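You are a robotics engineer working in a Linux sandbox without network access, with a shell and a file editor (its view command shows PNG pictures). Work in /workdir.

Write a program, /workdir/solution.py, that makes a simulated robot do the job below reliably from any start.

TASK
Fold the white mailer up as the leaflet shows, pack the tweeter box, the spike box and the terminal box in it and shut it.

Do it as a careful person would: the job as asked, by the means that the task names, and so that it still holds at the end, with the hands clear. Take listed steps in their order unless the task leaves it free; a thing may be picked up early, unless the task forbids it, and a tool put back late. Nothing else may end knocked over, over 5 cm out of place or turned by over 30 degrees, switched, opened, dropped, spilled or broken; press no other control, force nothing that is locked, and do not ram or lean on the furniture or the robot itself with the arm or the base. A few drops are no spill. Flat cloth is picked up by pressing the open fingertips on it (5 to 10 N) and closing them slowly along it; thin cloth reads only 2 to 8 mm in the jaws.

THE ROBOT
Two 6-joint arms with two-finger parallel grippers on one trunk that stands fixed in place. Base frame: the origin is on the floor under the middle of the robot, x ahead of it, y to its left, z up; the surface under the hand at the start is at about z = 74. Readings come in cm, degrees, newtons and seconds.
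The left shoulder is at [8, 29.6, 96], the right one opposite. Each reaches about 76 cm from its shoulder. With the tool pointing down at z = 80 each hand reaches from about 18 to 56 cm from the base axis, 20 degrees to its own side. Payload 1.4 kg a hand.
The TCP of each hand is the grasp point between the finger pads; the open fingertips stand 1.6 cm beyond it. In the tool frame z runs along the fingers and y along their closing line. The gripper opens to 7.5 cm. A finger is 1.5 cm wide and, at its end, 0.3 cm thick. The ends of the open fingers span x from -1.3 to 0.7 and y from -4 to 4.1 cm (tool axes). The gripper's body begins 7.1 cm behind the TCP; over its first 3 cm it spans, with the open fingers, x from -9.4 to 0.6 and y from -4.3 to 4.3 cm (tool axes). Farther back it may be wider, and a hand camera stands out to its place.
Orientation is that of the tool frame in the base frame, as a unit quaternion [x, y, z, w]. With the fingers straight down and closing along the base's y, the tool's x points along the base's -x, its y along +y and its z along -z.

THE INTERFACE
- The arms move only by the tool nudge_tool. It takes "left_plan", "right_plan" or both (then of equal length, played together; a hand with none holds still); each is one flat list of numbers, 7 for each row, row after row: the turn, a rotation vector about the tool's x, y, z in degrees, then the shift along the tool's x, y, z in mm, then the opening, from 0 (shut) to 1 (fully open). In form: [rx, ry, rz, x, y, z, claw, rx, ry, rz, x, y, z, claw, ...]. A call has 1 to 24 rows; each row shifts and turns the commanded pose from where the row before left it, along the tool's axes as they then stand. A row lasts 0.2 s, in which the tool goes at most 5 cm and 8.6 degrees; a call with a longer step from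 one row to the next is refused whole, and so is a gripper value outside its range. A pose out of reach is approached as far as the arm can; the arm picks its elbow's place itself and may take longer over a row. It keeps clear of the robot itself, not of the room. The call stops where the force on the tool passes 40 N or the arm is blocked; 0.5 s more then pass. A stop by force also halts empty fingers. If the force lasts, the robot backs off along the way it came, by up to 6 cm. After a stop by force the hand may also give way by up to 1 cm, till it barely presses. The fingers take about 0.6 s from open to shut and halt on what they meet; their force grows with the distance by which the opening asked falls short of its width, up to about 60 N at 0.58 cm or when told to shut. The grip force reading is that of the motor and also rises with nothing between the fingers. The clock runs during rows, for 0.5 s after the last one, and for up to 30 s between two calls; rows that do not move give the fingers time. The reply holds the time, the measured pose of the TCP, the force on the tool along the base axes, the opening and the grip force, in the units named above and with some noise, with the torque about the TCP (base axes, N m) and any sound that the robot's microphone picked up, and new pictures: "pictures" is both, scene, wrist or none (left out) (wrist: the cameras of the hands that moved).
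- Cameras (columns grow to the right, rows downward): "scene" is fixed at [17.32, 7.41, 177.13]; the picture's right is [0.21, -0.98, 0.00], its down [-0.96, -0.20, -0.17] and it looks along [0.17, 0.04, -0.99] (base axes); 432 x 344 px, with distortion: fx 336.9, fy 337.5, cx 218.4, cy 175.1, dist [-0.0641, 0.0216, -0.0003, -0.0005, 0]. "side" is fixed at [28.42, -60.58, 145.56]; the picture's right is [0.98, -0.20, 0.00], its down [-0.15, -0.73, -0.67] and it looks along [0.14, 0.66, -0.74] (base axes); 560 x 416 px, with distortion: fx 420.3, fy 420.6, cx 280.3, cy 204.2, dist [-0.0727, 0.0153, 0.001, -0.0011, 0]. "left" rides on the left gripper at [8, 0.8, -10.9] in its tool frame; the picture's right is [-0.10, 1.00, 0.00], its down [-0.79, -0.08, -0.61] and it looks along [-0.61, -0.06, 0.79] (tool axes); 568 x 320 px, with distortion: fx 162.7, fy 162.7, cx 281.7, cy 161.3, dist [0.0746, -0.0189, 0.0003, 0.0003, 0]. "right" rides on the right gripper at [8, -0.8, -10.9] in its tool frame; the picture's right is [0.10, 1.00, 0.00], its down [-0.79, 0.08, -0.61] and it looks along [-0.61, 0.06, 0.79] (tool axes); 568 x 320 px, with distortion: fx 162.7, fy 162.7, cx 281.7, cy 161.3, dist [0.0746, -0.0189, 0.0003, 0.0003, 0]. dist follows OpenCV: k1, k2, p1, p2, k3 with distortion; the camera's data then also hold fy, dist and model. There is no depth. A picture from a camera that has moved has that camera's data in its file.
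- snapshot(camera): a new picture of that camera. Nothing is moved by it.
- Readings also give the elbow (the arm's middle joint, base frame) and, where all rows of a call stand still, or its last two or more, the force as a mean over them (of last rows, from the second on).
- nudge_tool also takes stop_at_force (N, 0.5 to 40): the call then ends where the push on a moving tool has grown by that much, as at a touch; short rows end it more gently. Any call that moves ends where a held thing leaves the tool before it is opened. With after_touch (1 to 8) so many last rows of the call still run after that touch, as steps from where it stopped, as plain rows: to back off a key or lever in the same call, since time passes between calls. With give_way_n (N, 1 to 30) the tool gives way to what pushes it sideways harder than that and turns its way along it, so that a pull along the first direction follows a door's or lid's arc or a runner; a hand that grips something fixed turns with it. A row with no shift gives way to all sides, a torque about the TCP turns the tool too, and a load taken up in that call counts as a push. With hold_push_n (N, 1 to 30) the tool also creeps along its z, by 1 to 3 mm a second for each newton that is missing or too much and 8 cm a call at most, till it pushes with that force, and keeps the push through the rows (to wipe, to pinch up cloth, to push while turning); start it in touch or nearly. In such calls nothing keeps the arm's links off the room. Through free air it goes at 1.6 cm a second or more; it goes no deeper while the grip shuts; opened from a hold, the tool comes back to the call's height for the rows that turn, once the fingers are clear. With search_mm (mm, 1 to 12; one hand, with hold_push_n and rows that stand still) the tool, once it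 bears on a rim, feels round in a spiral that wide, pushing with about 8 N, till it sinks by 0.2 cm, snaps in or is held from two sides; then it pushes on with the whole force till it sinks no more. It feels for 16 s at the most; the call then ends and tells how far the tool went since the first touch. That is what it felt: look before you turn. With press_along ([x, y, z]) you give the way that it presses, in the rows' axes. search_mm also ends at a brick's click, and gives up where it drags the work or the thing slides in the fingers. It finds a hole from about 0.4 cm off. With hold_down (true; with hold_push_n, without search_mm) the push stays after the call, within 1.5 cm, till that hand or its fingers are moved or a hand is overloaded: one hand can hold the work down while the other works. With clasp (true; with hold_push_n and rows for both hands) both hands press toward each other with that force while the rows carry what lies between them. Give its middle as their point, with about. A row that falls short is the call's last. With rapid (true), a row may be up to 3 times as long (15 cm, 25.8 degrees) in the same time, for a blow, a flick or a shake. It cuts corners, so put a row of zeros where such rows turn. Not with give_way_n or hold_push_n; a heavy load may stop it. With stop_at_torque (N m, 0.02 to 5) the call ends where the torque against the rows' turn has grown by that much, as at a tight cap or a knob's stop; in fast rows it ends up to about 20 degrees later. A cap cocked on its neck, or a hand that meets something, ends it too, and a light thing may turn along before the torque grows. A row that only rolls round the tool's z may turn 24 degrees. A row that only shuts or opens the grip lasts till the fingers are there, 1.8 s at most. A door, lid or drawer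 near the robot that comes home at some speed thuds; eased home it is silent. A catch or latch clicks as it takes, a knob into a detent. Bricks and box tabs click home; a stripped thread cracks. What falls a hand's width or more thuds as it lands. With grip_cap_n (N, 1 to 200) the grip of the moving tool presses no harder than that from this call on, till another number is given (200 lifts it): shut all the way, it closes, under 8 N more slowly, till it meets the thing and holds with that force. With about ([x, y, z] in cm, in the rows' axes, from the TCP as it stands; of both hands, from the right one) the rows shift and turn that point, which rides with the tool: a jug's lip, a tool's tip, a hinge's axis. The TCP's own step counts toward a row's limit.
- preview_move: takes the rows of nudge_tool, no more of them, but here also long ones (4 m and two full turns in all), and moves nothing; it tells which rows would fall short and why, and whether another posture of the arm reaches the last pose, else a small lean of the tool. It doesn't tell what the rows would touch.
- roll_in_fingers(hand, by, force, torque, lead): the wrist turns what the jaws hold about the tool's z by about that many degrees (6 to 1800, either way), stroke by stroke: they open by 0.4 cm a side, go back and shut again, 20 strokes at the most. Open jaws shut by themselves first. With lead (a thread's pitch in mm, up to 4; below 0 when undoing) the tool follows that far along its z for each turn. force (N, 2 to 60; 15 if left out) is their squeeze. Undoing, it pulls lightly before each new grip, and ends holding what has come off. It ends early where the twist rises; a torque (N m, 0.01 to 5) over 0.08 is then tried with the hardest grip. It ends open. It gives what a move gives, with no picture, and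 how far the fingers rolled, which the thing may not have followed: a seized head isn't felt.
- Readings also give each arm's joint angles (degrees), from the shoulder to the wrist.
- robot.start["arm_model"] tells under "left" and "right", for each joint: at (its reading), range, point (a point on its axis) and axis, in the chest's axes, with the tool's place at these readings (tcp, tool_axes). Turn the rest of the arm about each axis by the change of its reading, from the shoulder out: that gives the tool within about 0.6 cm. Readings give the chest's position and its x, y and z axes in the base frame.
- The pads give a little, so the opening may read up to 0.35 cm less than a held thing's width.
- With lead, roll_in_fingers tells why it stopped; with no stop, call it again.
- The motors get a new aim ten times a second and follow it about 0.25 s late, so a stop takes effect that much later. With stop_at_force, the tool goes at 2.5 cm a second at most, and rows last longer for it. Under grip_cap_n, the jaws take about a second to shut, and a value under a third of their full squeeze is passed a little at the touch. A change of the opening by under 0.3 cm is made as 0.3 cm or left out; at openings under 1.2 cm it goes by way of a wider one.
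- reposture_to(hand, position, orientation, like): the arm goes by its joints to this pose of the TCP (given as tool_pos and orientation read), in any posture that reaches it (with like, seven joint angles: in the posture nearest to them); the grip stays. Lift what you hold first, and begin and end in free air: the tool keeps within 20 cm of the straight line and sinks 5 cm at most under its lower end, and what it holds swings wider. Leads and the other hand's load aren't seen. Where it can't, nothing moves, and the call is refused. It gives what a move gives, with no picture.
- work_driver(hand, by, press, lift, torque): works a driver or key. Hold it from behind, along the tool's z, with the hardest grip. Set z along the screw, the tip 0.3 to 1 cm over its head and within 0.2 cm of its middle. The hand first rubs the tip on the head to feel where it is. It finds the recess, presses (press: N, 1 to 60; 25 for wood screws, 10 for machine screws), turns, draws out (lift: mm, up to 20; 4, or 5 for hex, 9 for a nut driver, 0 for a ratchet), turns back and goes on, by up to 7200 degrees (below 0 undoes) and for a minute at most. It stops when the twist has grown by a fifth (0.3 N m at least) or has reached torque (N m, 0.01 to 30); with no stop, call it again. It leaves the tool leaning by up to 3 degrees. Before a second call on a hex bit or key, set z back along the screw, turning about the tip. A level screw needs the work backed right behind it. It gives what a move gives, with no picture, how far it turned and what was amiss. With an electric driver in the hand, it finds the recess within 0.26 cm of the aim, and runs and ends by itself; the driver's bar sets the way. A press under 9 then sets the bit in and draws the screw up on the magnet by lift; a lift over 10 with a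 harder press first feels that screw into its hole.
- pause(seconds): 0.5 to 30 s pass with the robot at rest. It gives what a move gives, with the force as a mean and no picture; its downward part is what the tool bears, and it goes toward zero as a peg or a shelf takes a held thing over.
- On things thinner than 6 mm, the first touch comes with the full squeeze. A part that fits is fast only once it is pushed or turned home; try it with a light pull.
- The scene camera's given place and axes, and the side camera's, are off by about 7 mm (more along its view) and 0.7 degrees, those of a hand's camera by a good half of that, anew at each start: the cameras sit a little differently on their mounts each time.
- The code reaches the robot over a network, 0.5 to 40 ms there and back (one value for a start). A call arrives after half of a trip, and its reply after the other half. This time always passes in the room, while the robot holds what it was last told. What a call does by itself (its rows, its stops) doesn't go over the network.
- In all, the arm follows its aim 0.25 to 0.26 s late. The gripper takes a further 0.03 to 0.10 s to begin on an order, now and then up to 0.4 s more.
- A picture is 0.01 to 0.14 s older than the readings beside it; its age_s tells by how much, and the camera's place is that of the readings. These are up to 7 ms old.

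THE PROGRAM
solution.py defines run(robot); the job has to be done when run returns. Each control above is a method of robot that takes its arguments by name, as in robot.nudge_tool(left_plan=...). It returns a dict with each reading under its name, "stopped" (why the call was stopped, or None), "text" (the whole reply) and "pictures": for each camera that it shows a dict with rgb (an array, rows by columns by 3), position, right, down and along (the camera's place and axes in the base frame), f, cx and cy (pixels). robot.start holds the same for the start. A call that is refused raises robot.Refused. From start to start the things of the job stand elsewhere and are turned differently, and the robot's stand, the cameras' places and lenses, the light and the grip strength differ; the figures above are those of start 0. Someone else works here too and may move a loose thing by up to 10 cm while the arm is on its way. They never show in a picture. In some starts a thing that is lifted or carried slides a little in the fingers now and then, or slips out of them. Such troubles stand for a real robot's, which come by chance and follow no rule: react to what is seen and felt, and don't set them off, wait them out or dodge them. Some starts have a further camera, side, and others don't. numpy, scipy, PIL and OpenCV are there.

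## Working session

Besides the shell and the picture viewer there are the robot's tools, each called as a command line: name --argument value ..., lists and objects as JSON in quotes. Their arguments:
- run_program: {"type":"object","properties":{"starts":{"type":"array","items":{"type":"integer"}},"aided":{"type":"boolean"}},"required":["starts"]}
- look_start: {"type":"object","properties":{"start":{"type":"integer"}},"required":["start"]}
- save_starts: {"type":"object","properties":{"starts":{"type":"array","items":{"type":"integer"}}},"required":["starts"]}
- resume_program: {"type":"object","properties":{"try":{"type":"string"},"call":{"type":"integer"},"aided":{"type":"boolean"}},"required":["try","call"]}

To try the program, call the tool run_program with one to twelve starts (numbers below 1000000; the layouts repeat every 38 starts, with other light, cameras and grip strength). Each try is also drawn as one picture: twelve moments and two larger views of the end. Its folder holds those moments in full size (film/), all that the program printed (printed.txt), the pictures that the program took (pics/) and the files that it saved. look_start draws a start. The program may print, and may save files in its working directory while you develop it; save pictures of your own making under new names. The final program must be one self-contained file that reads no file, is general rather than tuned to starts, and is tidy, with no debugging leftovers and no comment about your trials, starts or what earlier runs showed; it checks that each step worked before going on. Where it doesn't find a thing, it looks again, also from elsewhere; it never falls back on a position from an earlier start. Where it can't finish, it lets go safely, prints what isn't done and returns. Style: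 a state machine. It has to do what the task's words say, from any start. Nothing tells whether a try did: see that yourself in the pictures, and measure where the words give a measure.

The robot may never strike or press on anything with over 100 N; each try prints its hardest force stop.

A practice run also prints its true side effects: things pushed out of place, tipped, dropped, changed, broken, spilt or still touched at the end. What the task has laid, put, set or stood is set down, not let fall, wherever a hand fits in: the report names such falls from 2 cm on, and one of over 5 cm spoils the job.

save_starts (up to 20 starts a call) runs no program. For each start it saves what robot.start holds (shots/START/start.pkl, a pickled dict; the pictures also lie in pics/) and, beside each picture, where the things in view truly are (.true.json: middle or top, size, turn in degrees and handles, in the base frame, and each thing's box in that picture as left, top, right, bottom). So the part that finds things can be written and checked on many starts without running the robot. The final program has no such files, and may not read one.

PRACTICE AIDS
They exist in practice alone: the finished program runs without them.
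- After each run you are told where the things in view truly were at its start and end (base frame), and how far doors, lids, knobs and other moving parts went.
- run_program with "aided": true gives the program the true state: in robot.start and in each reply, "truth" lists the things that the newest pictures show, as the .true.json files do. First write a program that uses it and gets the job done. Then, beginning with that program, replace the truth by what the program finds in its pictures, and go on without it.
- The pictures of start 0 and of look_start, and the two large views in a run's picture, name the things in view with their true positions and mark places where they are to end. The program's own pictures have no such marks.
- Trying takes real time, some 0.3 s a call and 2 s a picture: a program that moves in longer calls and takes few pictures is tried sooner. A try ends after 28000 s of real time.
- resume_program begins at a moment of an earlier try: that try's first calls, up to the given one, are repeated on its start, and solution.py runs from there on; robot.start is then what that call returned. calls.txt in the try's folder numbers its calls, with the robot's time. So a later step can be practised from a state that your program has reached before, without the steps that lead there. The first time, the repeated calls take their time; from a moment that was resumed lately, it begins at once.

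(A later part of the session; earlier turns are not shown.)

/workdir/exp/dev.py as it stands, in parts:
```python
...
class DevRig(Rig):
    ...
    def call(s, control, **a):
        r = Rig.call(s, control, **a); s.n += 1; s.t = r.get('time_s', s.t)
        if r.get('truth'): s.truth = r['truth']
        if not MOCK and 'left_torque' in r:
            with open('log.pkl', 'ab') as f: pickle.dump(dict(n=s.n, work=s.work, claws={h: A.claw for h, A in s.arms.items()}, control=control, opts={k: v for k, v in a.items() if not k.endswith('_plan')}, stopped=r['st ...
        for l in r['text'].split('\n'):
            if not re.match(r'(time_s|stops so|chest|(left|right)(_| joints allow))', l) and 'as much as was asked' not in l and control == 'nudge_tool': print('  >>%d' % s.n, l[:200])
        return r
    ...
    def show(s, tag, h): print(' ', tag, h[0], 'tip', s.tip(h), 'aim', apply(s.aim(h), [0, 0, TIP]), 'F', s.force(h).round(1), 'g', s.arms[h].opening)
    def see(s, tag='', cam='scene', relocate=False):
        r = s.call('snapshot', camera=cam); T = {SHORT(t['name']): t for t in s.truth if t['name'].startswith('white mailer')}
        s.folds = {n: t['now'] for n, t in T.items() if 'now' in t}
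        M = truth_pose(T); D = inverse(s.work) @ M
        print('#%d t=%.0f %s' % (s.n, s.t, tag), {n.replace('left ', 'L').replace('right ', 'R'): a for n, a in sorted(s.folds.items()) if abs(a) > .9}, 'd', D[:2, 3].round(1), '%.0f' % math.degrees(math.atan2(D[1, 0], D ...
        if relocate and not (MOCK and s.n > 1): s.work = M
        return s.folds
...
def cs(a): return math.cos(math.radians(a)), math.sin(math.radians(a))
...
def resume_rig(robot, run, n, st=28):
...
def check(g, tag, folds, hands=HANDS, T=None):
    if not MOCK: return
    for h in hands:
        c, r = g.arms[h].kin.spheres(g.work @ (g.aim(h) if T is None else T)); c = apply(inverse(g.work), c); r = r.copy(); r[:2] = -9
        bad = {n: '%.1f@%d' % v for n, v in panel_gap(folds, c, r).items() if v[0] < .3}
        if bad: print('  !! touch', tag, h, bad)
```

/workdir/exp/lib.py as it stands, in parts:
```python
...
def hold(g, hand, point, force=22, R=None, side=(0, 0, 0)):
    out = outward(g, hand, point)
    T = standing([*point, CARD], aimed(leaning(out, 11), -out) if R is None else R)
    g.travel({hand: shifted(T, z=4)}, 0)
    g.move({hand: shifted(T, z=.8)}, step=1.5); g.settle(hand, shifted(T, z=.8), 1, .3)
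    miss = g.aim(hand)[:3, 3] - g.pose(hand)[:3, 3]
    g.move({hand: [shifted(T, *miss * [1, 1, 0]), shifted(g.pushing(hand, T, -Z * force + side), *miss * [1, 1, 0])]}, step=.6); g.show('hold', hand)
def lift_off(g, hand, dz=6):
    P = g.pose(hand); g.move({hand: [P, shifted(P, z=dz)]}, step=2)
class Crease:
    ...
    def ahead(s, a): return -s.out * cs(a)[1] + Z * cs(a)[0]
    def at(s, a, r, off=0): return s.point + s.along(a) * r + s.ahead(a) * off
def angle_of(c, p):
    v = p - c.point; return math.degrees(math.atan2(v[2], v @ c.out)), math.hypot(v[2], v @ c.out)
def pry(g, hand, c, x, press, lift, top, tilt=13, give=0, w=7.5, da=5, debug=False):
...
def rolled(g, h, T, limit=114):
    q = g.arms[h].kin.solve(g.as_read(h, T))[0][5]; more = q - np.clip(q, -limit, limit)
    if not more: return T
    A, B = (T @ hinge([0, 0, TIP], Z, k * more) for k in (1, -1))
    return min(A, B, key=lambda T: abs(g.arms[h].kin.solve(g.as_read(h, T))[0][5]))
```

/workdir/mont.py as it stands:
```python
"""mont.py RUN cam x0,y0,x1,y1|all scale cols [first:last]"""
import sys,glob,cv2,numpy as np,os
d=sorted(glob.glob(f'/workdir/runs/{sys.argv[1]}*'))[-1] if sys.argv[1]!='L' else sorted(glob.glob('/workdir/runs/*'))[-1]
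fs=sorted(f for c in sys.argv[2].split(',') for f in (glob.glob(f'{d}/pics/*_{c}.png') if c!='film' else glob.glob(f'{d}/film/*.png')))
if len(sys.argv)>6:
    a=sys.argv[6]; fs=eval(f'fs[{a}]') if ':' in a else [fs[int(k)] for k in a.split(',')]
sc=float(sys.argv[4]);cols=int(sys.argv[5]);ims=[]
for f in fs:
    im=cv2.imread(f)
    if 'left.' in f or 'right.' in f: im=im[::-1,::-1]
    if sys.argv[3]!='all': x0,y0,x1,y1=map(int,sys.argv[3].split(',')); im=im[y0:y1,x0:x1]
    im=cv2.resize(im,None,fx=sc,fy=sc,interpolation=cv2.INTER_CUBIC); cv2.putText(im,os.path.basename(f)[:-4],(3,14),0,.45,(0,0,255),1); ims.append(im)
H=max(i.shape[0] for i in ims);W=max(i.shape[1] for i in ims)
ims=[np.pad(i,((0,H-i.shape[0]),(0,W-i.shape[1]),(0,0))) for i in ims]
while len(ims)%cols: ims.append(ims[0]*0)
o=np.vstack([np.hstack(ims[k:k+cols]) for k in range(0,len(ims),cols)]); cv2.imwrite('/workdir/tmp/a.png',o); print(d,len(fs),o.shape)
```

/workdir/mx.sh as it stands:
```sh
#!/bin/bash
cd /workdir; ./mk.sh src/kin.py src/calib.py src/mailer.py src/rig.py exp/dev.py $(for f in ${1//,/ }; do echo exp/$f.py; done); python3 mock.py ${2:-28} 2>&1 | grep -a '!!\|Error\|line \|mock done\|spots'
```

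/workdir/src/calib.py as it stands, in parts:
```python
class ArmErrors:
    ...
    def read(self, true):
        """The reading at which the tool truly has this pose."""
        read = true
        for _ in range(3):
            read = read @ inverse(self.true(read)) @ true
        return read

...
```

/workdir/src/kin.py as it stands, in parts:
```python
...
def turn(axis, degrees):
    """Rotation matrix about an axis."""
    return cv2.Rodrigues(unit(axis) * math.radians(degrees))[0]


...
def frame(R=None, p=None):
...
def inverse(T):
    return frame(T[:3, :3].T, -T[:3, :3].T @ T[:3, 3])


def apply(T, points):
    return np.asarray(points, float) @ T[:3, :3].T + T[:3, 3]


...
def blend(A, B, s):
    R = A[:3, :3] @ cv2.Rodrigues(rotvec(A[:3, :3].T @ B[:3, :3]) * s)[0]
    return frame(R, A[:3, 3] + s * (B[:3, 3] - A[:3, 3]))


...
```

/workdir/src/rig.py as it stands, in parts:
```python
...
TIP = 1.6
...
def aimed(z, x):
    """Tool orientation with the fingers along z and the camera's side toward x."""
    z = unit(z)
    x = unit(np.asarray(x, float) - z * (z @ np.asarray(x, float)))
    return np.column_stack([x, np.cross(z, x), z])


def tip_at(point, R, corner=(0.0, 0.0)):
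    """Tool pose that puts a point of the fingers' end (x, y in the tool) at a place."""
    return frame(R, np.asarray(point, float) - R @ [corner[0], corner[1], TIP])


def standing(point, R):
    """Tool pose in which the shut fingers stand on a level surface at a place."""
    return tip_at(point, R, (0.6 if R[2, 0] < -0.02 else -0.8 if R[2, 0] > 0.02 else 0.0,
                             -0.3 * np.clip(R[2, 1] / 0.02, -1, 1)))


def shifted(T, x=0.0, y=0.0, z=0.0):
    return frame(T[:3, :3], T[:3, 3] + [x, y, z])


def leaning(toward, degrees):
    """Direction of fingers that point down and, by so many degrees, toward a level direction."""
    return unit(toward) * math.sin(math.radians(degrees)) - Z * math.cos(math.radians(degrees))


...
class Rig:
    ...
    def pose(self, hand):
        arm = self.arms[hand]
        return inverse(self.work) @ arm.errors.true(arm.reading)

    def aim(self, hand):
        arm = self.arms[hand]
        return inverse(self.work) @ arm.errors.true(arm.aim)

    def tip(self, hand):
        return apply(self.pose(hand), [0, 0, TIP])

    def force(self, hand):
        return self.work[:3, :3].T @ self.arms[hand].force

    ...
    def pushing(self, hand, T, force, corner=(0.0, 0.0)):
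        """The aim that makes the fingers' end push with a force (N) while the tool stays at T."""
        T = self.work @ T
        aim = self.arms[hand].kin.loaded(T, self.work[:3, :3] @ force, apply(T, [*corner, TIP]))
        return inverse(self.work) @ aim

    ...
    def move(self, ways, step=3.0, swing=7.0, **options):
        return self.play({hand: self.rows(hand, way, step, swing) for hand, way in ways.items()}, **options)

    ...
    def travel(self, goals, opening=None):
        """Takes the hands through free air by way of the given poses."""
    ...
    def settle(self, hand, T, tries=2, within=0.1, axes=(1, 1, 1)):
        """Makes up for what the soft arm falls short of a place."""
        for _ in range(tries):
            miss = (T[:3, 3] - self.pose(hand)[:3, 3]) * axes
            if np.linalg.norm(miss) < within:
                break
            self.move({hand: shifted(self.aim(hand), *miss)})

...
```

```bash
cd /workdir; cat > pr.sh <<'EOF'
#!/bin/bash
# pr.sh RUN [drop-regex]: printed output without the unchanged folds
python3 - "$1" <<'PY'
import sys,glob,re,ast
d=sorted(glob.glob('/workdir/runs/*' if sys.argv[1]=='L' else f'/workdir/runs/{sys.argv[1]}*'))[-1]
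print(open(d+'/printed.txt').read())
PY
EOF
chmod +x pr.sh
python3 - <<'EOF'
s=open('/workdir/exp/dev.py').read()
s=s.replace("s.folds = {n: t['now'] for n, t in T.items() if 'now' in t}","old = getattr(s, 'shown', {}); s.folds = {n: t['now'] for n, t in T.items() if 'now' in t}; new = {n: a for n, a in s.folds.items() if abs(a - old.get(n, 0)) > .9}; s.shown = {**old, **new}")
s=s.replace("{n.replace('left ', 'L').replace('right ', 'R'): a for n, a in sorted(s.folds.items()) if abs(a) > .9}","' '.join('%s=%.0f' % (n.replace('left ', 'L').replace('right ', 'R').replace(' ear', 'E'), a) for n, a in sorted(new.items()))")
open('/workdir/exp/dev.py','w').write(s)
EOF
head -c 2300 runs/049*/printed.txt | sed "s/'Rback ear': -10.3, 'Rfront ear': -4.3//"; python3 mont.py L side 120,60,420,300 1.5 4
```

```text
  hold r tip [ 5.96 -1.16  0.52] aim [ 8.67 -5.53 -4.17] F [ 2.6 -0.  20.8] g 0.0
  in [ 0.5   0.13 -0.06] [-8.6   0.11  3.6 ]
  pried 57.7 r 7.50 [-5.71 -0.93  6.9 ]
#127 t=209 pried {'back': 66.6, 'front': 72.0, 'Lback ear': 86.9, 'Lfront ear': 85.6, 'Linner': 55.5, 'Ltop': 9.7, } d [ 0.1 -0.2] 1 
#129 t=211 rel {'back': 66.6, 'front': 72.0, 'Lback ear': 86.9, 'Lfront ear': 85.6, 'Linner': 24.3, } d [ 0.1 -0.2] 1 
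#134 t=215 under [-24.66  -2.83   0.85] {'back': 66.6, 'front': 72.0, 'Lfront ear': 85.6, 'Linner': 24.3, } d [ 0.1 -0.2] 1 
#136 t=217 [ 6. 28. 10.] want [-22.43   5.21] is [-22.46   5.12] F [ 0.9  -0.21 -0.6 ] {'back': 66.6, 'front': 72.0, 'Lback ear': 86.9, 'Lfront ear': 85.6, 'Linner': 34.6, 'Louter': 5.6, 'Ltop': 4.3, } d [ 0.1 -0.2] 1 
#138 t=218 [30. 30. 12.] want [-18.62   8.91] is [-18.66   8.49] F [-2.79  0.84 -0.2 ] {'back': 66.6, 'front': 72.0, 'Lback ear': 86.9, 'Lfront ear': 85.6, 'Linner': 51.6, 'Louter': 17.7, 'Ltop': 11.0, } d [ 0.1 -0.2] 1 
#140 t=221 [60. 30. 12.] want [-13.13  11.88] is [-12.9   11.67] F [-1.4   0.12 -0.3 ] {'back': 66.6, 'front': 72.0, 'Lback ear': 86.9, 'Lfront ear': 85.6, 'Linner': 52.2, 'Louter': 49.8, 'Ltop': 11.2, } d [ 0.1 -0.2] 1 
#142 t=222 [80. 30. 13.] want [-8.88 12.09] is [-8.75 11.81] F [-0.09  0.6  -0.3 ] {'back': 66.6, 'front': 72.0, 'Lback ear': 86.9, 'Lfront ear': 85.6, 'Linner': 56.9, 'Louter': 66.8, 'Ltop': 12.1, } d [ 0.1 -0.2] 1 
#144 t=223 [93. 32. 15.] want [-5.98 11.2 ] is [-5.6  11.33] F [-0.51 -0.39  1.5 ] {'back': 66.6, 'front': 72.0, 'Lback ear': 86.9, 'Lfront ear': 87.1, 'Linner': 54.1, 'Louter': 83.5, 'Ltop': 10.7, } d [ 0.1 -0.2] 1 
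#146 t=224 [94. 50. 22.] want [-4.65  9.14] is [-4.53  8.95] F [-0.52 -1.19  1.6 ] {'back': 66.6, 'front': 72.0, 'Lback ear': 87.1, 'Lfront ear': 87.6, 'Linner': 73.9, 'Louter': 84.8, 'Ltop': 12.8, } d [ 0.1 -0.2] 1 
#148 t=225 [94. 70. 30.] want [-4.47  6.6 ] is [-4.81  6.35] F [-1.12 -1.19  1.9 ] {'back': 66.6, 'fr/workdir/runs/049_start28 5 (720, 1800, 3)
```

View /workdir/tmp/a.png

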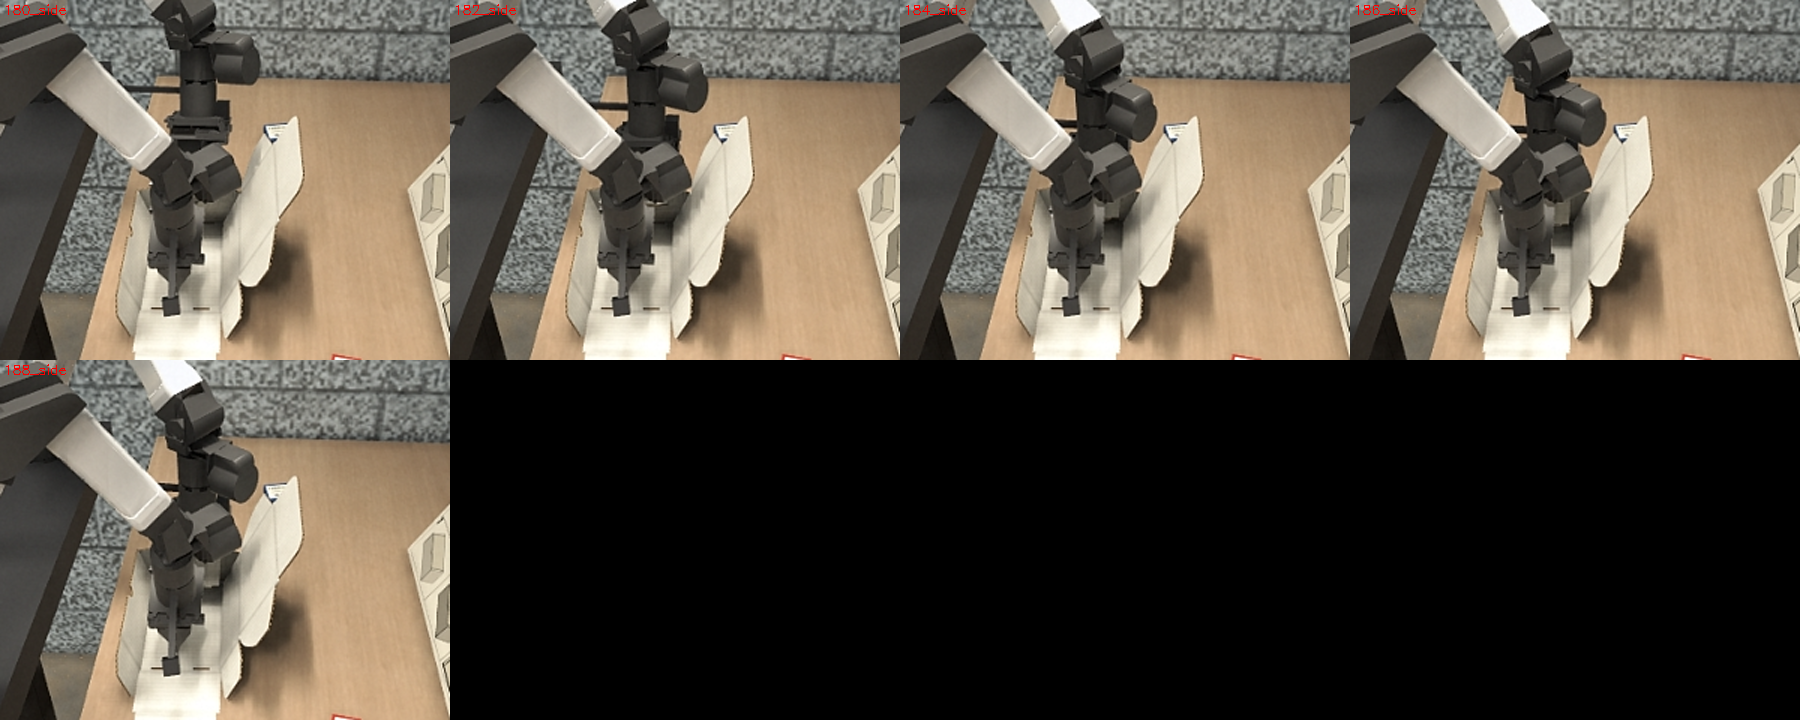

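```bash
cd /workdir; cat > exp/g7.py <<'EOF'
def finger(s, y, u, z, tilt, w, dz=0):
    R = aimed(leaning(-s * X, tilt), -Y); corner = (0, -np.sign(R[:, 1] @ X) * s * w / 2)
    return tip_at([s * u, y, z + dz], R, corner), corner
def side(g, h, s, dz=0, y=-2.5, debug=True):
    def K(u, z, tilt, w=0, fu=0, fz=0):
        T, corner = finger(s, y, u, z, tilt, w, dz); return g.pushing(h, T, np.array([s * fu, 0, fz]), corner), w
    A = lambda a, r, *k: K(10.33 + r * cs(a)[0], .15 + r * cs(a)[1], *k)
    def go(way, tag, step=1.5, cam=h):
        g.move({h: way}, step=step); w = way[-1][1]
        if debug: g.see('%s is %s F %s' % (tag, apply(g.pose(h), [*finger(s, y, 0, 0, 0, w)[1], TIP])[::2], g.force(h)), cam=cam)
    if g.n < 134:
        S = K(27.3, 1.1, 50)[0]
        g.travel({h: shifted(S, z=3)}, 0); g.move({h: shifted(S, z=.3)}, step=1.5); g.settle(h, S, 1, .2)
        g.move({h: shifted(g.aim(h), x=-s * 2.8)}, step=1)
    go([A(20, 13.3, 56), A(45, 12.6, 60), A(70, 12.4, 55), A(95, 12.3, 45)], 'lifted', 2)
    go([A(75, 12.4, 52), A(55, 12.4, 58), A(38, 11.5, 60), A(32, 9.2, 62)], 'free', 2.5)
    go([A(55, 9.2, 60), A(75, 9.2, 48, 2), A(95, 9.2, 30, 6, -1.5)], 'up')
    go([K(8.8, 9.1, 22, 7.5, -4, 0)], 'push')
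    go([K(8.3, 8.6, 14, 7.5, -5, -2)], 'push')
    go([K(8.0, 7.5, 5, 7.5, -2, -6)], 'over')
    go([K(7.9, 6, 0, 5, 0, -5)], 'down')
    go([K(8.0, 4.3, 0, 3, 0, -3)], 'down')
    go([K(8.3, 2.7, 0, 2.5, 0, -2)], 'down', cam='scene')
    T = tip_at([s * 10, y, 2.7 + dz], aimed(-Z, -Y)); g.move({h: [(T, 0)] * 4}); g.show('squeeze', h); g.see(cam=h)
    g.move({h: [3] * 3}); g.see('open', cam=h)
def run(robot):
    g = resume_rig(robot, '049', 134)
    side(g, 'left', -1)
EOF
./mx.sh lib,g7
```

```text
mock done 11 calls 14.5
```

resume_program --try "049_start28" --call 134 --aided true

```text
start 28: the program ran to its end; ended at 233 s after 22 calls; force stops 0; side effects: mailer is still touched; mailer left side is still touched; mailer left inner is still touched; picture: runs/050_start28/film.png
truly, at the start (base frame, cm): white mailer middle [35.5, 1.8, 74.1], turned -90.0 degrees; tweeter box middle [50.2, 34.7, 74.9], turned 11.0 degrees; white mailer inside top [35.9, 1.8, 74.3], turned -90.0 degrees; spike box middle [58.6, -23.6, 74.8], turned 80.0 degrees; terminal box middle [41.7, -29.9, 74.8], turned 43.0 degrees; white mailer left outer wall middle [35.4, 15.8, 74.1], turned to -0.0 degrees (shut 90.0, open 0.0); white mailer left front ear middle [26.0, 14.4, 74.1], turned to -0.0 degrees (shut 90.0, open 0.0); white mailer left wall top middle [35.4, 19.8, 74.1], turned to 0.0 degrees (shut 90.0, open 0.0); red lead middle [36.4, -63.0, 74.3]; white mailer front wall middle [25.9, 1.8, 74.1], turned to -0.0 degrees (shut 90.0, open 0.0); white mailer left back ear middle [44.8, 14.5, 74.1], turned to 0.0 degrees (shut 90.0, open 0.0); white mailer left inner wall middle [35.4, 23.7, 74.1], turned to 0.0 degrees (shut 90.0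, open 0.0); white mailer back wall middle [45.0, 1.8, 74.1], turned to -0.0 degrees (shut 90.0, open 0.0); red plug middle [48.8, -60.6, 74.7], turned -90.0 degrees; red plug middle [48.8, -65.4, 74.7], turned -90.0 degrees; white mailer right front ear middle [26.1, -10.9, 74.1], turned to -0.0 degrees (shut 90.0, open 0.0)
truly, at the end (base frame, cm): white mailer middle [35.1, -1.4, 74.1], turned -88.0 degrees; tweeter box middle [50.2, 34.7, 74.9], turned 11.0 degrees; white mailer inside top [35.5, -1.4, 74.3], turned -88.0 degrees; spike box middle [58.6, -23.6, 74.8], turned 80.0 degrees; terminal box middle [38.7, -32.1, 74.8], turned 68.0 degrees; white mailer left wall top middle [34.8, 8.9, 81.8], turned to 13.0 degrees (shut 90.0, open 0.0); white mailer left inner wall middle [34.9, 6.1, 79.8], turned to 118.1 degrees (shut 90.0, open 0.0); white mailer left front ear middle [30.3, 8.5, 78.3], turned to 89.5 degrees (shut 90.0, open 0.0); white mailer left outer wall middle [34.8, 8.9, 77.8], turned to 89.8 degrees (shut 90.0, open 0.0); white mailer right outer wall middle [35.6, -15.4, 74.2], turned to 0.1 degrees (shut 90.0, open 0.0); white mailer left back ear middle [39.7, 8.8, 78.4], turned to 89.6 degrees (shut 90.0, open 0.0); white mailer right front ear middle [28.3, -14.3, 77.4], turned to -4.3 degrees (shut 90.0, open 0.0); white mailer front wall middle [28.1, -1.6, 77.6], turned to 71.1 degrees (shut 90.0, open 0.0); white mailer back wall middle [42.5, -1.2, 77.5], turned to 66.6 degrees (shut 90.0, open 0.0); white mailer right back ear middle [43.3, -13.7, 77.2], turned to -10.3 degrees (shut 90.0, open 0.0); white mailer right wall top middle [35.7, -19.4, 74.2], turned to 0.0 degrees (shut 90.0, open 0.0)
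truly, parts that move: white mailer left outer wall turns from 90 (shut) to 0 (open) degrees: -0 at the start, -0.1 to 97.1 on the way, 89.8 at the end; white mailer left front ear turns from 90 (shut) to 0 (open) degrees: -0 at the start, -0 to 113.5 on the way, 89.5 at the end; white mailer left wall top turns from 90 (shut) to 0 (open) degrees: 0 at the start, -0.5 to 18.9 on the way, 13 at the end; white mailer front wall turns from 90 (shut) to 0 (open) degrees: -0 at the start, -0 to 72 on the way, 71.1 at the end; white mailer left back ear turns from 90 (shut) to 0 (open) degrees: 0 at the start, 0 to 107.5 on the way, 89.6 at the end; white mailer left inner wall turns from 90 (shut) to 0 (open) degrees: 0 at the start, 0 to 118.1 on the way, 118.1 at the end; white mailer back wall turns from 90 (shut) to 0 (open) degrees: -0 at the start, -0 to 66.7 on the way, 66.6 at the end; white mailer right front ear turns from 90 (shut) to 0 (open) degrees: -0 at the start, -4.3 to -0 on the way, -4.3 at the end
#136 t=218 lifted is [-9.36 11.99] F [-1.51 -0.88  0.7 ] back=67 front=72 LbackE=87 LfrontE=86 Linner=49 Louter=69 Ltop=10 RbackE=-10 RfrontE=-4 d [ 0.1 -0.2] 1 
#138 t=221 free is [-18.29   4.93] F [-0.81 -0.39  1.1 ] Linner=26 Louter=30 Ltop=1 d [ 0.1 -0.2] 1 
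#140 t=223 up is [-9.09  9.4 ] F [-0.8  -0.29  1.3 ] LbackE=91 LfrontE=92 Linner=32 Louter=91 Ltop=5 d [ 0.1 -0.2] 1 
#142 t=224 push is [-7.84  9.41] F [-1.01 -1.09  0.4 ] LbackE=104 LfrontE=107 Linner=36 Louter=96 Ltop=7 d [ 0.1 -0.2] 1 
#144 t=225 push is [-7.27  9.  ] F [-2.82 -1.56  1.4 ] LbackE=108 LfrontE=114 Linner=44 Louter=97 Ltop=10 d [ 0.1 -0.2] 1 
#146 t=226 over is [-7.11  7.6 ] F [-2.12 -1.37  5.6 ] front=71 LbackE=106 LfrontE=110 Linner=74 Ltop=18 d [ 0.1 -0.2] 1 
#148 t=227 down is [-7.56  6.06] F [-0.93 -2.19  5.4 ] LbackE=93 LfrontE=93 Linner=115 Louter=91 Ltop=15 d [ 0.1 -0.2] 1 
#150 t=228 down is [-7.3   5.56] F [-0.71 -0.39 10.2 ] LbackE=90 LfrontE=90 Linner=117 Louter=90 d [ 0.1 -0.2] 1 
#152 t=229 down is [-7.62  5.48] F [-3.2  -0.26 18.  ] Ltop=17 d [ 0.1 -0.2] 1 
  squeeze l tip [-9.01 -2.86  5.47] aim [-10.   -2.5   2.7] F [-2.4 -0.9 15. ] g 2.57
#154 t=231  Ltop=19 d [ 0.1 -0.2] 1 
#156 t=233 open Linner=118 Ltop=13 d [ 0.1 -0.2] 1
```

```bash
cd /workdir; cat > exp/g8.py <<'EOF'
def run(robot):
    g = resume_rig(robot, '045', 69); h = 'right'; dz = .28; c = Crease((-3, -5.9), -Y, 7.25)
    tilt = lambda a: np.interp(a, [0, 90, 150], [52, 58, 45])
    P = lambda a, r=5.2: shifted(tip_at(c.at(a, r, -.3), aimed(leaning(Y, tilt(a)), -X)), z=dz)
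    W = lambda a, f: g.pushing(h, P(a, 5.6), c.ahead(a + 5) * f)
    for a, f in ((150, 22), (153, 27), (156, 32)):
        g.move({h: W(a, f)}, step=.5); g.call('pause', seconds=2); g.see('%d: %.0f r %.1f %s' % (f, *angle_of(c, g.tip(h) - Z * dz), g.force(h)), cam=h)
    g.call('pause', seconds=15)
    g.move({h: [P(a) for a in range(140, 59, -20)] + [P(60, 9)]}, step=2); g.see('front', cam=h)
    g.call('pause', seconds=15); g.see('later', cam=h)
    R = aimed(leaning(Y, 25), -X)
    for a in (80, 72, 64):
        g.move({h: [tip_at(c.at(60, 10), R), tip_at(c.at(110, 9.5), R), tip_at(c.at(110, 6), R), tip_at(c.at(a, 6, .4), R)]}, step=2); g.see('out', cam=h)
        g.move({h: [tip_at(c.at(110, 6), R), tip_at(c.at(110, 9.5), R), tip_at(c.at(55, 10), R)]}, step=2); g.see('free', cam=h)
        g.move({h: [P(55, 6), P(95, 6)]}, step=2); g.see('in', cam=h)
        g.move({h: [P(55, 6)]}, step=2); g.see('free', cam=h)
EOF
./mx.sh lib,g8
```

```text
  !! arms gap -0.4 call 84
  !! arms gap -0.4 call 86
  !! arms gap -0.4 call 92
  !! arms gap -0.4 call 94
  !! arms gap -0.4 call 100
  !! arms gap -0.4 call 102
mock done 16 calls 33.6
```

```bash
cd /workdir; sed -i 's/c.at(110, 9.5)/c.at(100, 9)/g; s/c.at(110, 6)/c.at(100, 6.3)/g; s/c.at(a, 6, .4)/c.at(a, 6.5, .4)/; s/leaning(Y, 25), -X/leaning(Y, 30), -X/' exp/g8.py; ./mx.sh lib,g8
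```

```text
mock done 16 calls 30.400000000000006
```

resume_program --try "045_start28" --call 69 --aided true

```text
start 28: the program ran to its end; ended at 199 s after 38 calls; force stops 0; side effects: mailer is still touched; mailer lid is still touched; picture: runs/051_start28/film.png
truly, at the start (base frame, cm): white mailer middle [35.5, 1.8, 74.1], turned -90.0 degrees; tweeter box middle [50.2, 34.7, 74.9], turned 11.0 degrees; white mailer inside top [35.9, 1.8, 74.3], turned -90.0 degrees; spike box middle [58.6, -23.6, 74.8], turned 80.0 degrees; terminal box middle [41.7, -29.9, 74.8], turned 43.0 degrees; white mailer left outer wall middle [35.4, 15.8, 74.1], turned to -0.0 degrees (shut 90.0, open 0.0); white mailer left front ear middle [26.0, 14.4, 74.1], turned to -0.0 degrees (shut 90.0, open 0.0); white mailer left wall top middle [35.4, 19.8, 74.1], turned to 0.0 degrees (shut 90.0, open 0.0); red lead middle [36.4, -63.0, 74.3]; white mailer front wall middle [25.9, 1.8, 74.1], turned to -0.0 degrees (shut 90.0, open 0.0); white mailer left back ear middle [44.8, 14.5, 74.1], turned to 0.0 degrees (shut 90.0, open 0.0); white mailer left inner wall middle [35.4, 23.7, 74.1], turned to 0.0 degrees (shut 90.0, open 0.0); white mailer back wall middle [45.0, 1.8, 74.1], turned to -0.0 degrees (shut 90.0, open 0.0); red plug middle [48.8, -60.6, 74.7], turned -90.0 degrees; red plug middle [48.8, -65.4, 74.7], turned -90.0 degrees; white mailer right front ear middle [26.1, -10.9, 74.1], turned to -0.0 degrees (shut 90.0, open 0.0)
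truly, at the end (base frame, cm): white mailer middle [35.3, -4.0, 74.1], turned -3.0 degrees; tweeter box middle [50.2, 34.7, 74.9], turned 11.0 degrees; white mailer inside top [35.4, -3.6, 74.3], turned -3.0 degrees; spike box middle [58.6, -23.6, 74.8], turned 80.0 degrees; terminal box middle [41.7, -29.9, 74.8], turned 43.0 degrees; white mailer back wall middle [35.7, 2.7, 77.7], turned to 76.9 degrees (shut 90.0, open 0.0); white mailer front wall middle [35.0, -9.6, 77.8], turned to 95.1 degrees (shut 90.0, open 0.0); white mailer left back ear middle [23.2, 3.8, 77.5], turned to -10.3 degrees (shut 90.0, open 0.0); white mailer left front ear middle [23.1, -10.8, 77.8], turned to -44.8 degrees (shut 90.0, open 0.0); white mailer left outer wall middle [21.4, -3.2, 74.2], turned to 0.2 degrees (shut 90.0, open 0.0); white mailer lid middle [35.8, 5.2, 86.8], turned to -3.2 degrees (shut 90.0, open 0.0); white mailer right front ear middle [47.1, -11.8, 77.8], turned to -35.7 degrees (shut 90.0, open 0.0); white mailer left wall top middle [17.4, -3.0, 74.2], turned to -0.0 degrees (shut 90.0, open 0.0); white mailer left lid wing middle [23.9, 5.8, 86.8], turned to 0.1 degrees (shut 90.0, open 0.0); white mailer right back ear middle [48.3, 2.5, 77.5], turned to -10.3 degrees (shut 90.0, open 0.0); white mailer right outer wall middle [49.3, -4.8, 74.2], turned to 0.0 degrees (shut 90.0, open 0.0)
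truly, parts that move: white mailer left outer wall turns from 90 (shut) to 0 (open) degrees: -0 at the start, -0 to 0.2 on the way, 0.2 at the end; white mailer left front ear turns from 90 (shut) to 0 (open) degrees: -0 at the start, -78.3 to 0.1 on the way, -44.8 at the end; white mailer left wall top turns from 90 (shut) to 0 (open) degrees: 0 at the start, 0 to 0 on the way, -0 at the end; white mailer front wall turns from 90 (shut) to 0 (open) degrees: -0 at the start, -0 to 161.3 on the way, 95.1 at the end; white mailer left back ear turns from 90 (shut) to 0 (open) degrees: 0 at the start, -25.1 to 0.1 on the way, -10.3 at the end; white mailer left inner wall turns from 90 (shut) to 0 (open) degrees: 0 at the start, 0 to 0 on the way, 0 at the end; white mailer back wall turns from 90 (shut) to 0 (open) degrees: -0 at the start, -0 to 145.8 on the way, 76.9 at the end; white mailer right front ear turns from 90 (shut) to 0 (open) degrees: -0 at the start, -78.3 to -0 on the way, -35.7 at the end
#72 t=132 22: 151 r 5.2 [ 0.4  -5.39 12.4 ] back=78 front=148 LbackE=-10 LfrontE=-32 lid=-3 RbackE=-10 RfrontE=-32 d [-0.  0.] -0 
#75 t=136 27: 161 r 5.1 [ 1.05 -2.58 12.6 ] front=160 LfrontE=-72 RfrontE=-72 d [-0.  0.] -0 
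#78 t=140 32: 164 r 5.1 [ 0.98 -4.58 20.9 ] front=161 LfrontE=-78 RfrontE=-78 d [-0.  0.] -0 
#81 t=158 front front=97 LfrontE=-45 RfrontE=-45 d [-0.  0.] -0 
#83 t=174 later  d [-0.  0.] -0 
#85 t=177 out front=89 d [-0.  0.] -0 
#87 t=179 free front=93 d [-0.  0.] -0 
#89 t=181 in  d [-0.  0.] -0 
#91 t=182 free  d [-0.  0.] -0 
#93 t=185 out front=82 RfrontE=-42 d [-0.1 -0.1] -0 
#95 t=187 free  d [-0.1 -0.1] -0 
#97 t=189 in front=91 d [-0.1 -0.1] -0 
#99 t=190 free  d [-0.1 -0.1] -0 
#101 t=193 out front=80 RfrontE=-33 d [-0.2 -0.4] -2 
#103 t=196 free  d [-0.2 -0.4] -2 
#105 t=197 in front=95 RfrontE=-36 d [-0.2 -0.4] -2 
#107 t=199 free  d [-0.2 -0.4] -2
```

```bash
cd /workdir; cat > exp/h.py <<'EOF'
def level_pose(x, y, yaw): return frame(turn(Z, yaw), [x, y, 74.0])
OTHER = {'left': 'right', 'right': 'left'}; HAND = {-1: 'left', 1: 'right'}
def let_go(g, h, c, a, d=2):
    here = g.pose(h); g.move({h: [here, shifted(here, *c.along(a) * d)]}, step=1.2)
def front_pry(g, n):
    k, h = HAND[n], HAND[-n]; c = Crease((3 * n, -5.9), -Y, 7.25)
    g.travel({h: standing([3 * n, -15, 6], aimed(-Z, n * X))}, 0)
    hold(g, k, (3 * n, 3.5), 27, aimed(leaning(-Y - .2 * n * X, 28), n * X), side=-Y * 5)
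    dz, a = pry(g, h, c, n * X, 13, 3.2, 45); let_go(g, h, c, a, 1.5); lift_off(g, k, 4)
    return dz
def back_pry(g, n):
    h, k = HAND[n], HAND[-n]
    g.travel({h: standing([3 * n, 28, 10], aimed(-Z, n * X))})
    hold(g, k, (3 * n, -2.8), 25, aimed(leaning(Y, 38), n * X), side=Y * 4)
    c = Crease((3 * n, 12.6), Y, 18.7)
    dz, a = pry(g, h, c, n * X, 10, 1.1, 40, give=.5); let_go(g, h, c, a, 2.5); g.see('rel', cam=h)
    return dz
def back(g, n, dz, stage=0):
    h = HAND[n]; c = Crease((3 * n, 5.9), Y, 7.3)
    tilt = lambda a: np.interp(a, [0, 30, 60, 90, 160], [50, 64, 66, 55, 30])
    P = lambda a, r=5.5: shifted(tip_at(c.at(a, r, -.3), aimed(leaning(-Y, tilt(a)), n * X)), z=dz)
    W = lambda a: g.pushing(h, P(a), c.ahead(a) * np.interp(a, [60, 80, 130, 150, 160], [1.5, 3.5, 5, 18, 24]))
    Q = lambda y, z, t: shifted(tip_at([3 * n, y, z], aimed(leaning(-Y, t), n * X)), z=dz)
    if stage < 1:
        g.move({h: [(P(8, 29), 0), P(2.5, 27), P(3, 23.5)]}, step=1.5)
        g.move({h: [P(a, 22.5) for a in range(10, 111, 10)] + [P(a, 21) for a in range(95, 49, -15)] + [Q(22, 8, 64), Q(17, 4, 66)]}, step=3.5)
        g.move({h: [Q(10.8, 2.7, 66), P(45, 5.2), P(58, 5.2)]}, step=1.5)
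    g.move({h: [W(a) for a in range(70, 161, 10)]}, step=1.2); g.call('pause', seconds=4); g.see('at %.0f r %.1f %s' % (*angle_of(c, g.tip(h)), g.force(h)), cam='side')
    g.move({h: [P(a) for a in range(150, 69, -20)] + [shifted(P(70), y=7)]}, step=2); g.see('back', cam=h)
def front(g, n, dz):
    k, h = HAND[n], HAND[-n]; c = Crease((3 * n, -5.9), -Y, 7.25); x = n * X
    tilt = lambda a: np.interp(a, [0, 90, 160], [52, 58, 42])
    P = lambda a, r=5.3: shifted(tip_at(c.at(a, r, -.3), aimed(leaning(Y, tilt(a)), x)), z=dz)
    W = lambda a: g.pushing(h, P(a), c.ahead(a) * np.interp(a, [130, 150, 160], [3.5, 16, 20]))
    lift_off(g, h, 4)
    g.travel({h: [shifted(P(8, 9), z=4), P(8, 9)], k: [standing([10 * n, 20, 12], aimed(leaning(-Y, 50), x)), standing([14 * n, 16, 23], aimed(leaning(-x - Y, 35), x)), standing([14 * n, 3, 23], aimed(leaning(-x, 20), x)), standing([4 * n, .5, 14], aimed(-Z, x))]}, 0)
    hold(g, k, (3 * n, 2.5), 20, aimed(leaning(-Y, 0), x), side=-Y * 3); g.see('held', cam=k)
    g.settle(h, P(8, 9), 1); g.move({h: P(9, 5.6)}, step=1.2)
    g.move({h: [W(a) for a in range(20, 161, 10)]}, step=1.2); g.call('pause', seconds=3); g.see('over %.0f r %.1f %s' % (*angle_of(c, g.tip(h) - Z * dz), g.force(h)), cam='side')
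    g.move({h: [P(a) for a in range(150, 69, -20)] + [shifted(P(70), y=-5)]}, step=2); g.see('front')
def swing(g, n):
    h, k, x = HAND[n], HAND[-n], n * X; G = tip_at([5 * n, -5.9, 5.0], aimed(leaning(-x, 15), x))
    lift_off(g, h, 9.5)
    g.travel({k: [standing([3 * n, -22, 12], aimed(leaning(Y, 30), x)), standing([6 * n, -26, 20], aimed(-Z, x))], h: [shifted(G, y=3, z=4.5), shifted(G, z=4)]}, 4.5)
    g.move({h: G}, step=1.5); g.settle(h, G, 1, .2); g.move({h: 0}); g.show('grip', h)
    M, goal = g.work, level_pose(37, 0, -90); A = g.aim(h)
    g.move({h: [inverse(M) @ blend(M, goal, (1 - cs(180 * s)[0]) / 2) @ A for s in np.linspace(0, 1, 21)[1:]]}, step=2.5, swing=8)
    g.work = goal; g.move({h: 4.5}); lift_off(g, h, 5); g.see('B', relocate=True)
def hold_base(g, s, force=22, come=True):
    k = HAND[-s]; R = aimed(leaning(s * X, 20), -s * X)
    if come: g.travel({k: [standing([-s * 16, -3, 15], aimed(leaning(s * X, 10), -s * X - Y)), standing([-s * 6, 0, 11], R)]}, 0)
    hold(g, k, (-s * 6, 0), force, R, side=s * X * 3)
def ear(g, s, e, dz=0, top=155, debug=False):
    h = HAND[s]; hinge_at = np.array([s * 9.99, e * 6.0, 0]); z = 1.9
    along = lambda a: s * X * cs(a)[0] - e * Y * cs(a)[1]; ahead = lambda a: -s * X * cs(a)[1] - e * Y * cs(a)[0]
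    R = aimed(leaning(-s * X, 45), Z); at = lambda p: rolled(g, h, tip_at(p + Z * (z + dz), R))
    P = lambda a: at(hinge_at + along(a) * 4.3 - ahead(a) * .4)
    S = at(np.array([s * 12.5, e * 12, 0]))
    g.travel({h: [shifted(S, x=s * 5.5, z=1.5)]}, 0); g.move({h: S}, step=2); g.settle(h, S, 1, .2, (0, 0, 1)); check(g, 'ear', dict(back=90, lid=-12, front=90), [h])
    miss = (g.aim(h)[2, 3] - g.pose(h)[2, 3]) * .5
    W = lambda a: shifted(g.pushing(h, P(a), ahead(a) * 2), z=miss)
    for A in ([range(-45, 1, 15), range(15, 46, 15), range(60, 91, 15), range(105, 136, 15), range(145, top + 1, 10)] if debug else [list(range(-45, top, 15)) + [top]]):
        g.move({h: [W(a) for a in A]}, step=1.2); check(g, 'ear', dict(back=90, lid=-12, front=90), [h])
        if debug: g.see('%s %s' % (g.tip(h), g.force(h)), cam=h)
    g.call('pause', seconds=2)
    g.move({h: [P(a) for a in range(top - 20, 59, -25)] + [shifted(P(60), x=s * 6)]}, step=2); g.see('ear')
def side_pry(g, s):
    h = HAND[s]; c = Crease((s * 17.3, 0), s * X, 7.9)
    g.travel({h: standing([s * 24, 0, 8], aimed(leaning(-s * X, 13), -Y))})
    dz, a = pry(g, h, c, -Y, 8, 1.9, 45, give=.2); let_go(g, h, c, a); g.see('rel', cam=h)
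    return dz
EOF
cat > exp/h1.py <<'EOF'
def run(robot):
    g = resume_rig(robot, '045', 54); n = -1
    back(g, n, -.1, 1); front(g, n, .28); swing(g, n)
    g.travel({'left': standing([-20, -10, 10], aimed(leaning(X, 30), -Y))}, 0)
    hold_base(g, -1)
    ear(g, -1, -1, debug=True); ear(g, -1, 1, debug=True)
    side_pry(g, -1)
EOF
./mx.sh lib,h,h1
```

```text
  !! arms gap -0.3 call 67
  !! arms gap -0.9 call 70
  !! body 0.2 left call 76
  !! touch ear left {'left front ear': '-1.6@10', 'left top': '0.3@5', 'left inner': '0.3@5'}
  !! touch ear left {'front': '-0.5@3', 'left front ear': '-1.5@10', 'left outer': '0.2@5', 'left top': '0.2@5'}
  !! touch ear left {'left inner': '0.2@6', 'left wing': '0.1@4'}
  !! touch ear left {'left inner': '0.2@5'}
  !! touch ear left {'left back ear': '-1.4@7', 'left wing': '0.1@9'}
  !! touch ear left {'back': '-0.4@3', 'left back ear': '-1.4@7', 'left wing': '-0.5@9'}
mock done 44 calls 88.19999999999997
```

```bash
cd /workdir; sed -i 's/aimed(leaning(-Y, 0), x)/aimed(leaning(-Y, 3), x)/' exp/h.py; ./mx.sh lib,h,h1 | head -3
```

```text
  !! arms gap 0.3 call 67
  !! arms gap -0.3 call 70
  !! body 0.2 left call 76
```

resume_program --try "045_start28" --call 54 --aided true

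```text
start 28: the program crashed; ended at 148 s after 28 calls; force stops 0; side effects: none; picture: runs/052_start28/film.png
truly, at the start (base frame, cm): white mailer middle [35.5, 1.8, 74.1], turned -90.0 degrees; tweeter box middle [50.2, 34.7, 74.9], turned 11.0 degrees; white mailer inside top [35.9, 1.8, 74.3], turned -90.0 degrees; spike box middle [58.6, -23.6, 74.8], turned 80.0 degrees; terminal box middle [41.7, -29.9, 74.8], turned 43.0 degrees; white mailer left outer wall middle [35.4, 15.8, 74.1], turned to -0.0 degrees (shut 90.0, open 0.0); white mailer left front ear middle [26.0, 14.4, 74.1], turned to -0.0 degrees (shut 90.0, open 0.0); white mailer left wall top middle [35.4, 19.8, 74.1], turned to 0.0 degrees (shut 90.0, open 0.0); red lead middle [36.4, -63.0, 74.3]; white mailer front wall middle [25.9, 1.8, 74.1], turned to -0.0 degrees (shut 90.0, open 0.0); white mailer left back ear middle [44.8, 14.5, 74.1], turned to 0.0 degrees (shut 90.0, open 0.0); white mailer left inner wall middle [35.4, 23.7, 74.1], turned to 0.0 degrees (shut 90.0, open 0.0); white mailer back wall middle [45.0, 1.8, 74.1], turned to -0.0 degrees (shut 90.0, open 0.0); red plug middle [48.8, -60.6, 74.7], turned -90.0 degrees; red plug middle [48.8, -65.4, 74.7], turned -90.0 degrees; white mailer right front ear middle [26.1, -10.9, 74.1], turned to -0.0 degrees (shut 90.0, open 0.0)
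truly, at the end (base frame, cm): white mailer middle [40.1, -2.2, 74.2], turned -23.0 degrees; tweeter box middle [50.2, 34.7, 74.9], turned 11.0 degrees; white mailer inside top [40.2, -1.8, 74.3], turned -23.0 degrees; spike box middle [58.6, -23.6, 74.8], turned 80.0 degrees; terminal box middle [41.7, -29.9, 74.8], turned 43.0 degrees; white mailer left lid wing middle [33.1, 11.6, 86.4], turned to -0.9 degrees (shut 90.0, open 0.0); white mailer left back ear middle [32.1, 10.0, 77.4], turned to -34.8 degrees (shut 90.0, open 0.0); white mailer left outer wall middle [27.2, 3.4, 74.2], turned to 0.1 degrees (shut 90.0, open 0.0); white mailer left wall top middle [23.6, 5.0, 74.2], turned to -0.0 degrees (shut 90.0, open 0.0); white mailer left front ear middle [25.7, -4.4, 77.4], turned to -29.8 degrees (shut 90.0, open 0.0); white mailer lid middle [44.0, 6.9, 86.4], turned to -19.1 degrees (shut 90.0, open 0.0); white mailer back wall middle [42.7, 3.8, 77.8], turned to 80.6 degrees (shut 90.0, open 0.0); white mailer left inner wall middle [20.0, 6.6, 74.1], turned to 0.0 degrees (shut 90.0, open 0.0); white mailer front wall middle [37.5, -8.1, 77.7], turned to 81.3 degrees (shut 90.0, open 0.0); white mailer tuck flap middle [45.7, 10.9, 94.3], turned to -1.3 degrees (shut 90.0, open 0.0); white mailer right lid wing middle [54.9, 2.1, 86.4], turned to 0.0 degrees (shut 90.0, open 0.0)
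truly, parts that move: white mailer left outer wall turns from 90 (shut) to 0 (open) degrees: -0 at the start, -0 to 0.1 on the way, 0.1 at the end; white mailer left front ear turns from 90 (shut) to 0 (open) degrees: -0 at the start, -64.2 to 0.1 on the way, -29.8 at the end; white mailer left wall top turns from 90 (shut) to 0 (open) degrees: 0 at the start, 0 to 0 on the way, -0 at the end; white mailer front wall turns from 90 (shut) to 0 (open) degrees: -0 at the start, -0 to 157.2 on the way, 81.3 at the end; white mailer left back ear turns from 90 (shut) to 0 (open) degrees: 0 at the start, -72 to 0.1 on the way, -34.8 at the end; white mailer left inner wall turns from 90 (shut) to 0 (open) degrees: 0 at the start, 0 to 0 on the way, 0 at the end; white mailer back wall turns from 90 (shut) to 0 (open) degrees: -0 at the start, -0 to 159.5 on the way, 80.6 at the end; white mailer right front ear turns from 90 (shut) to 0 (open) degrees: -0 at the start, -64.2 to -0 on the way, -29.9 at the end
#57 t=107 at 164 r 4.6 [ 1.26  7.52 19.8 ] back=160 front=20 LbackE=-72 lid=-42 RbackE=-72 tuck=-4 d [-0.  0.] 0 
#59 t=111 back back=87 LbackE=-38 lid=-19 tuck=-1 d [-0.  0.] -0 
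  hold l tip [-3.17  2.3  -0.12] aim [-4.05  3.61 -4.49] F [-1.   2.9 19.5] g 0.0
#66 t=122 held back=83 RbackE=-38 d [-0.  0.] -0 
#71 t=132 over 159 r 5.3 [ 0.54 -2.29 11.  ] front=157 LfrontE=-64 RfrontE=-64 d [-0.  0.] -0 
  >>72 right hand out of reach, approached as far as the arm can: row 3 (row 3: the arm would meet the other arm; short by 1.9 cm and 4.0 degrees)
#73 t=133 front front=151 LfrontE=-48 RfrontE=-48 d [-0.  0.] -0 
  grip l tip [-4.93 -5.95  4.78] aim [-4.78 -5.86  4.27] F [-0.9  1.5  0.9] g 0.0
#82 t=148 B back=81 front=81 LbackE=-35 LfrontE=-30 d [2.2 3.1] 66 
  !! margin left (np.float64(-27.82427591576041), 20) [ 80.77   2.71 136.44  20.39 112.94 145.82]
Traceback (most recent call last):
  File "solution.py", line 685, in run
    g.travel({'left': standing([-20, -10, 10], aimed(leaning(X, 30), -Y))}, 0)
    ~~~~~~~~^^^^^^^^^^^^^^^^^^^^^^^^^^^^^^^^^^^^^^^^^^^^^^^^^^^^^^^^^^^^^^^^^^
  File "solution.py", line 461, in travel
    reply = self.play({hand: self.swing_rows(hand, way if isinstance(way, list) else [way], opening)
  File "solution.py", line 502, in play
    if m[0] < 0: print('  !! margin', h, m, s.arms[h].kin.solve(p[m[1]][0])[0]); assert m[0] > -3
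                                                                                        ^^^^^^^^^
AssertionError
```

```bash
cd /workdir; python3 - <<'EOF'
s=open('exp/h.py').read()
s=s.replace("def front(g, n, dz):","def front(g, n, dz, stage=0):")
a=s.index("    lift_off(g, h, 4)\n    g.travel({h: [shifted(P(8, 9)"); b=s.index("    g.settle(h, P(8, 9), 1)")
s=s[:a]+"    if stage < 1:\n"+''.join('    '+l+'\n' for l in s[a:b].splitlines())+s[b:]
s=s.replace("    g.move({h: [W(a) for a in range(20, 161, 10)]}, step=1.2); g.call('pause', seconds=3)","    g.move({h: [W(a) for a in range(20, 141, 10)]}, step=1.2)\n    here = g.pose(k); g.move({k: [here, shifted(here, z=6), shifted(here, y=1, z=16)]}, step=2.5)\n    g.move({h: [W(150), W(162)]}, step=1); g.call('pause', seconds=3)")
s=s.replace("    lift_off(g, h, 9.5)\n","")
s=s.replace("h: [shifted(G, y=3, z=4.5), shifted(G, z=4)]}, 4.5)","h: [shifted(G, y=4, z=8), shifted(G, z=4)]}, 4.5)")
open('exp/h.py','w').write(s)
s=open('exp/h1.py').read()
s=s.replace("'045', 54","'052', 66").replace("back(g, n, -.1, 1); front(g, n, .28)","front(g, n, .28, 1)")
open('exp/h1.py','w').write(s)
EOF
./mx.sh lib,h,h1 | grep -v touch
```

```text
  !! arms gap 0.5 call 69
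  !! body 0.2 left call 79
mock done 39 calls 72.49999999999999
```

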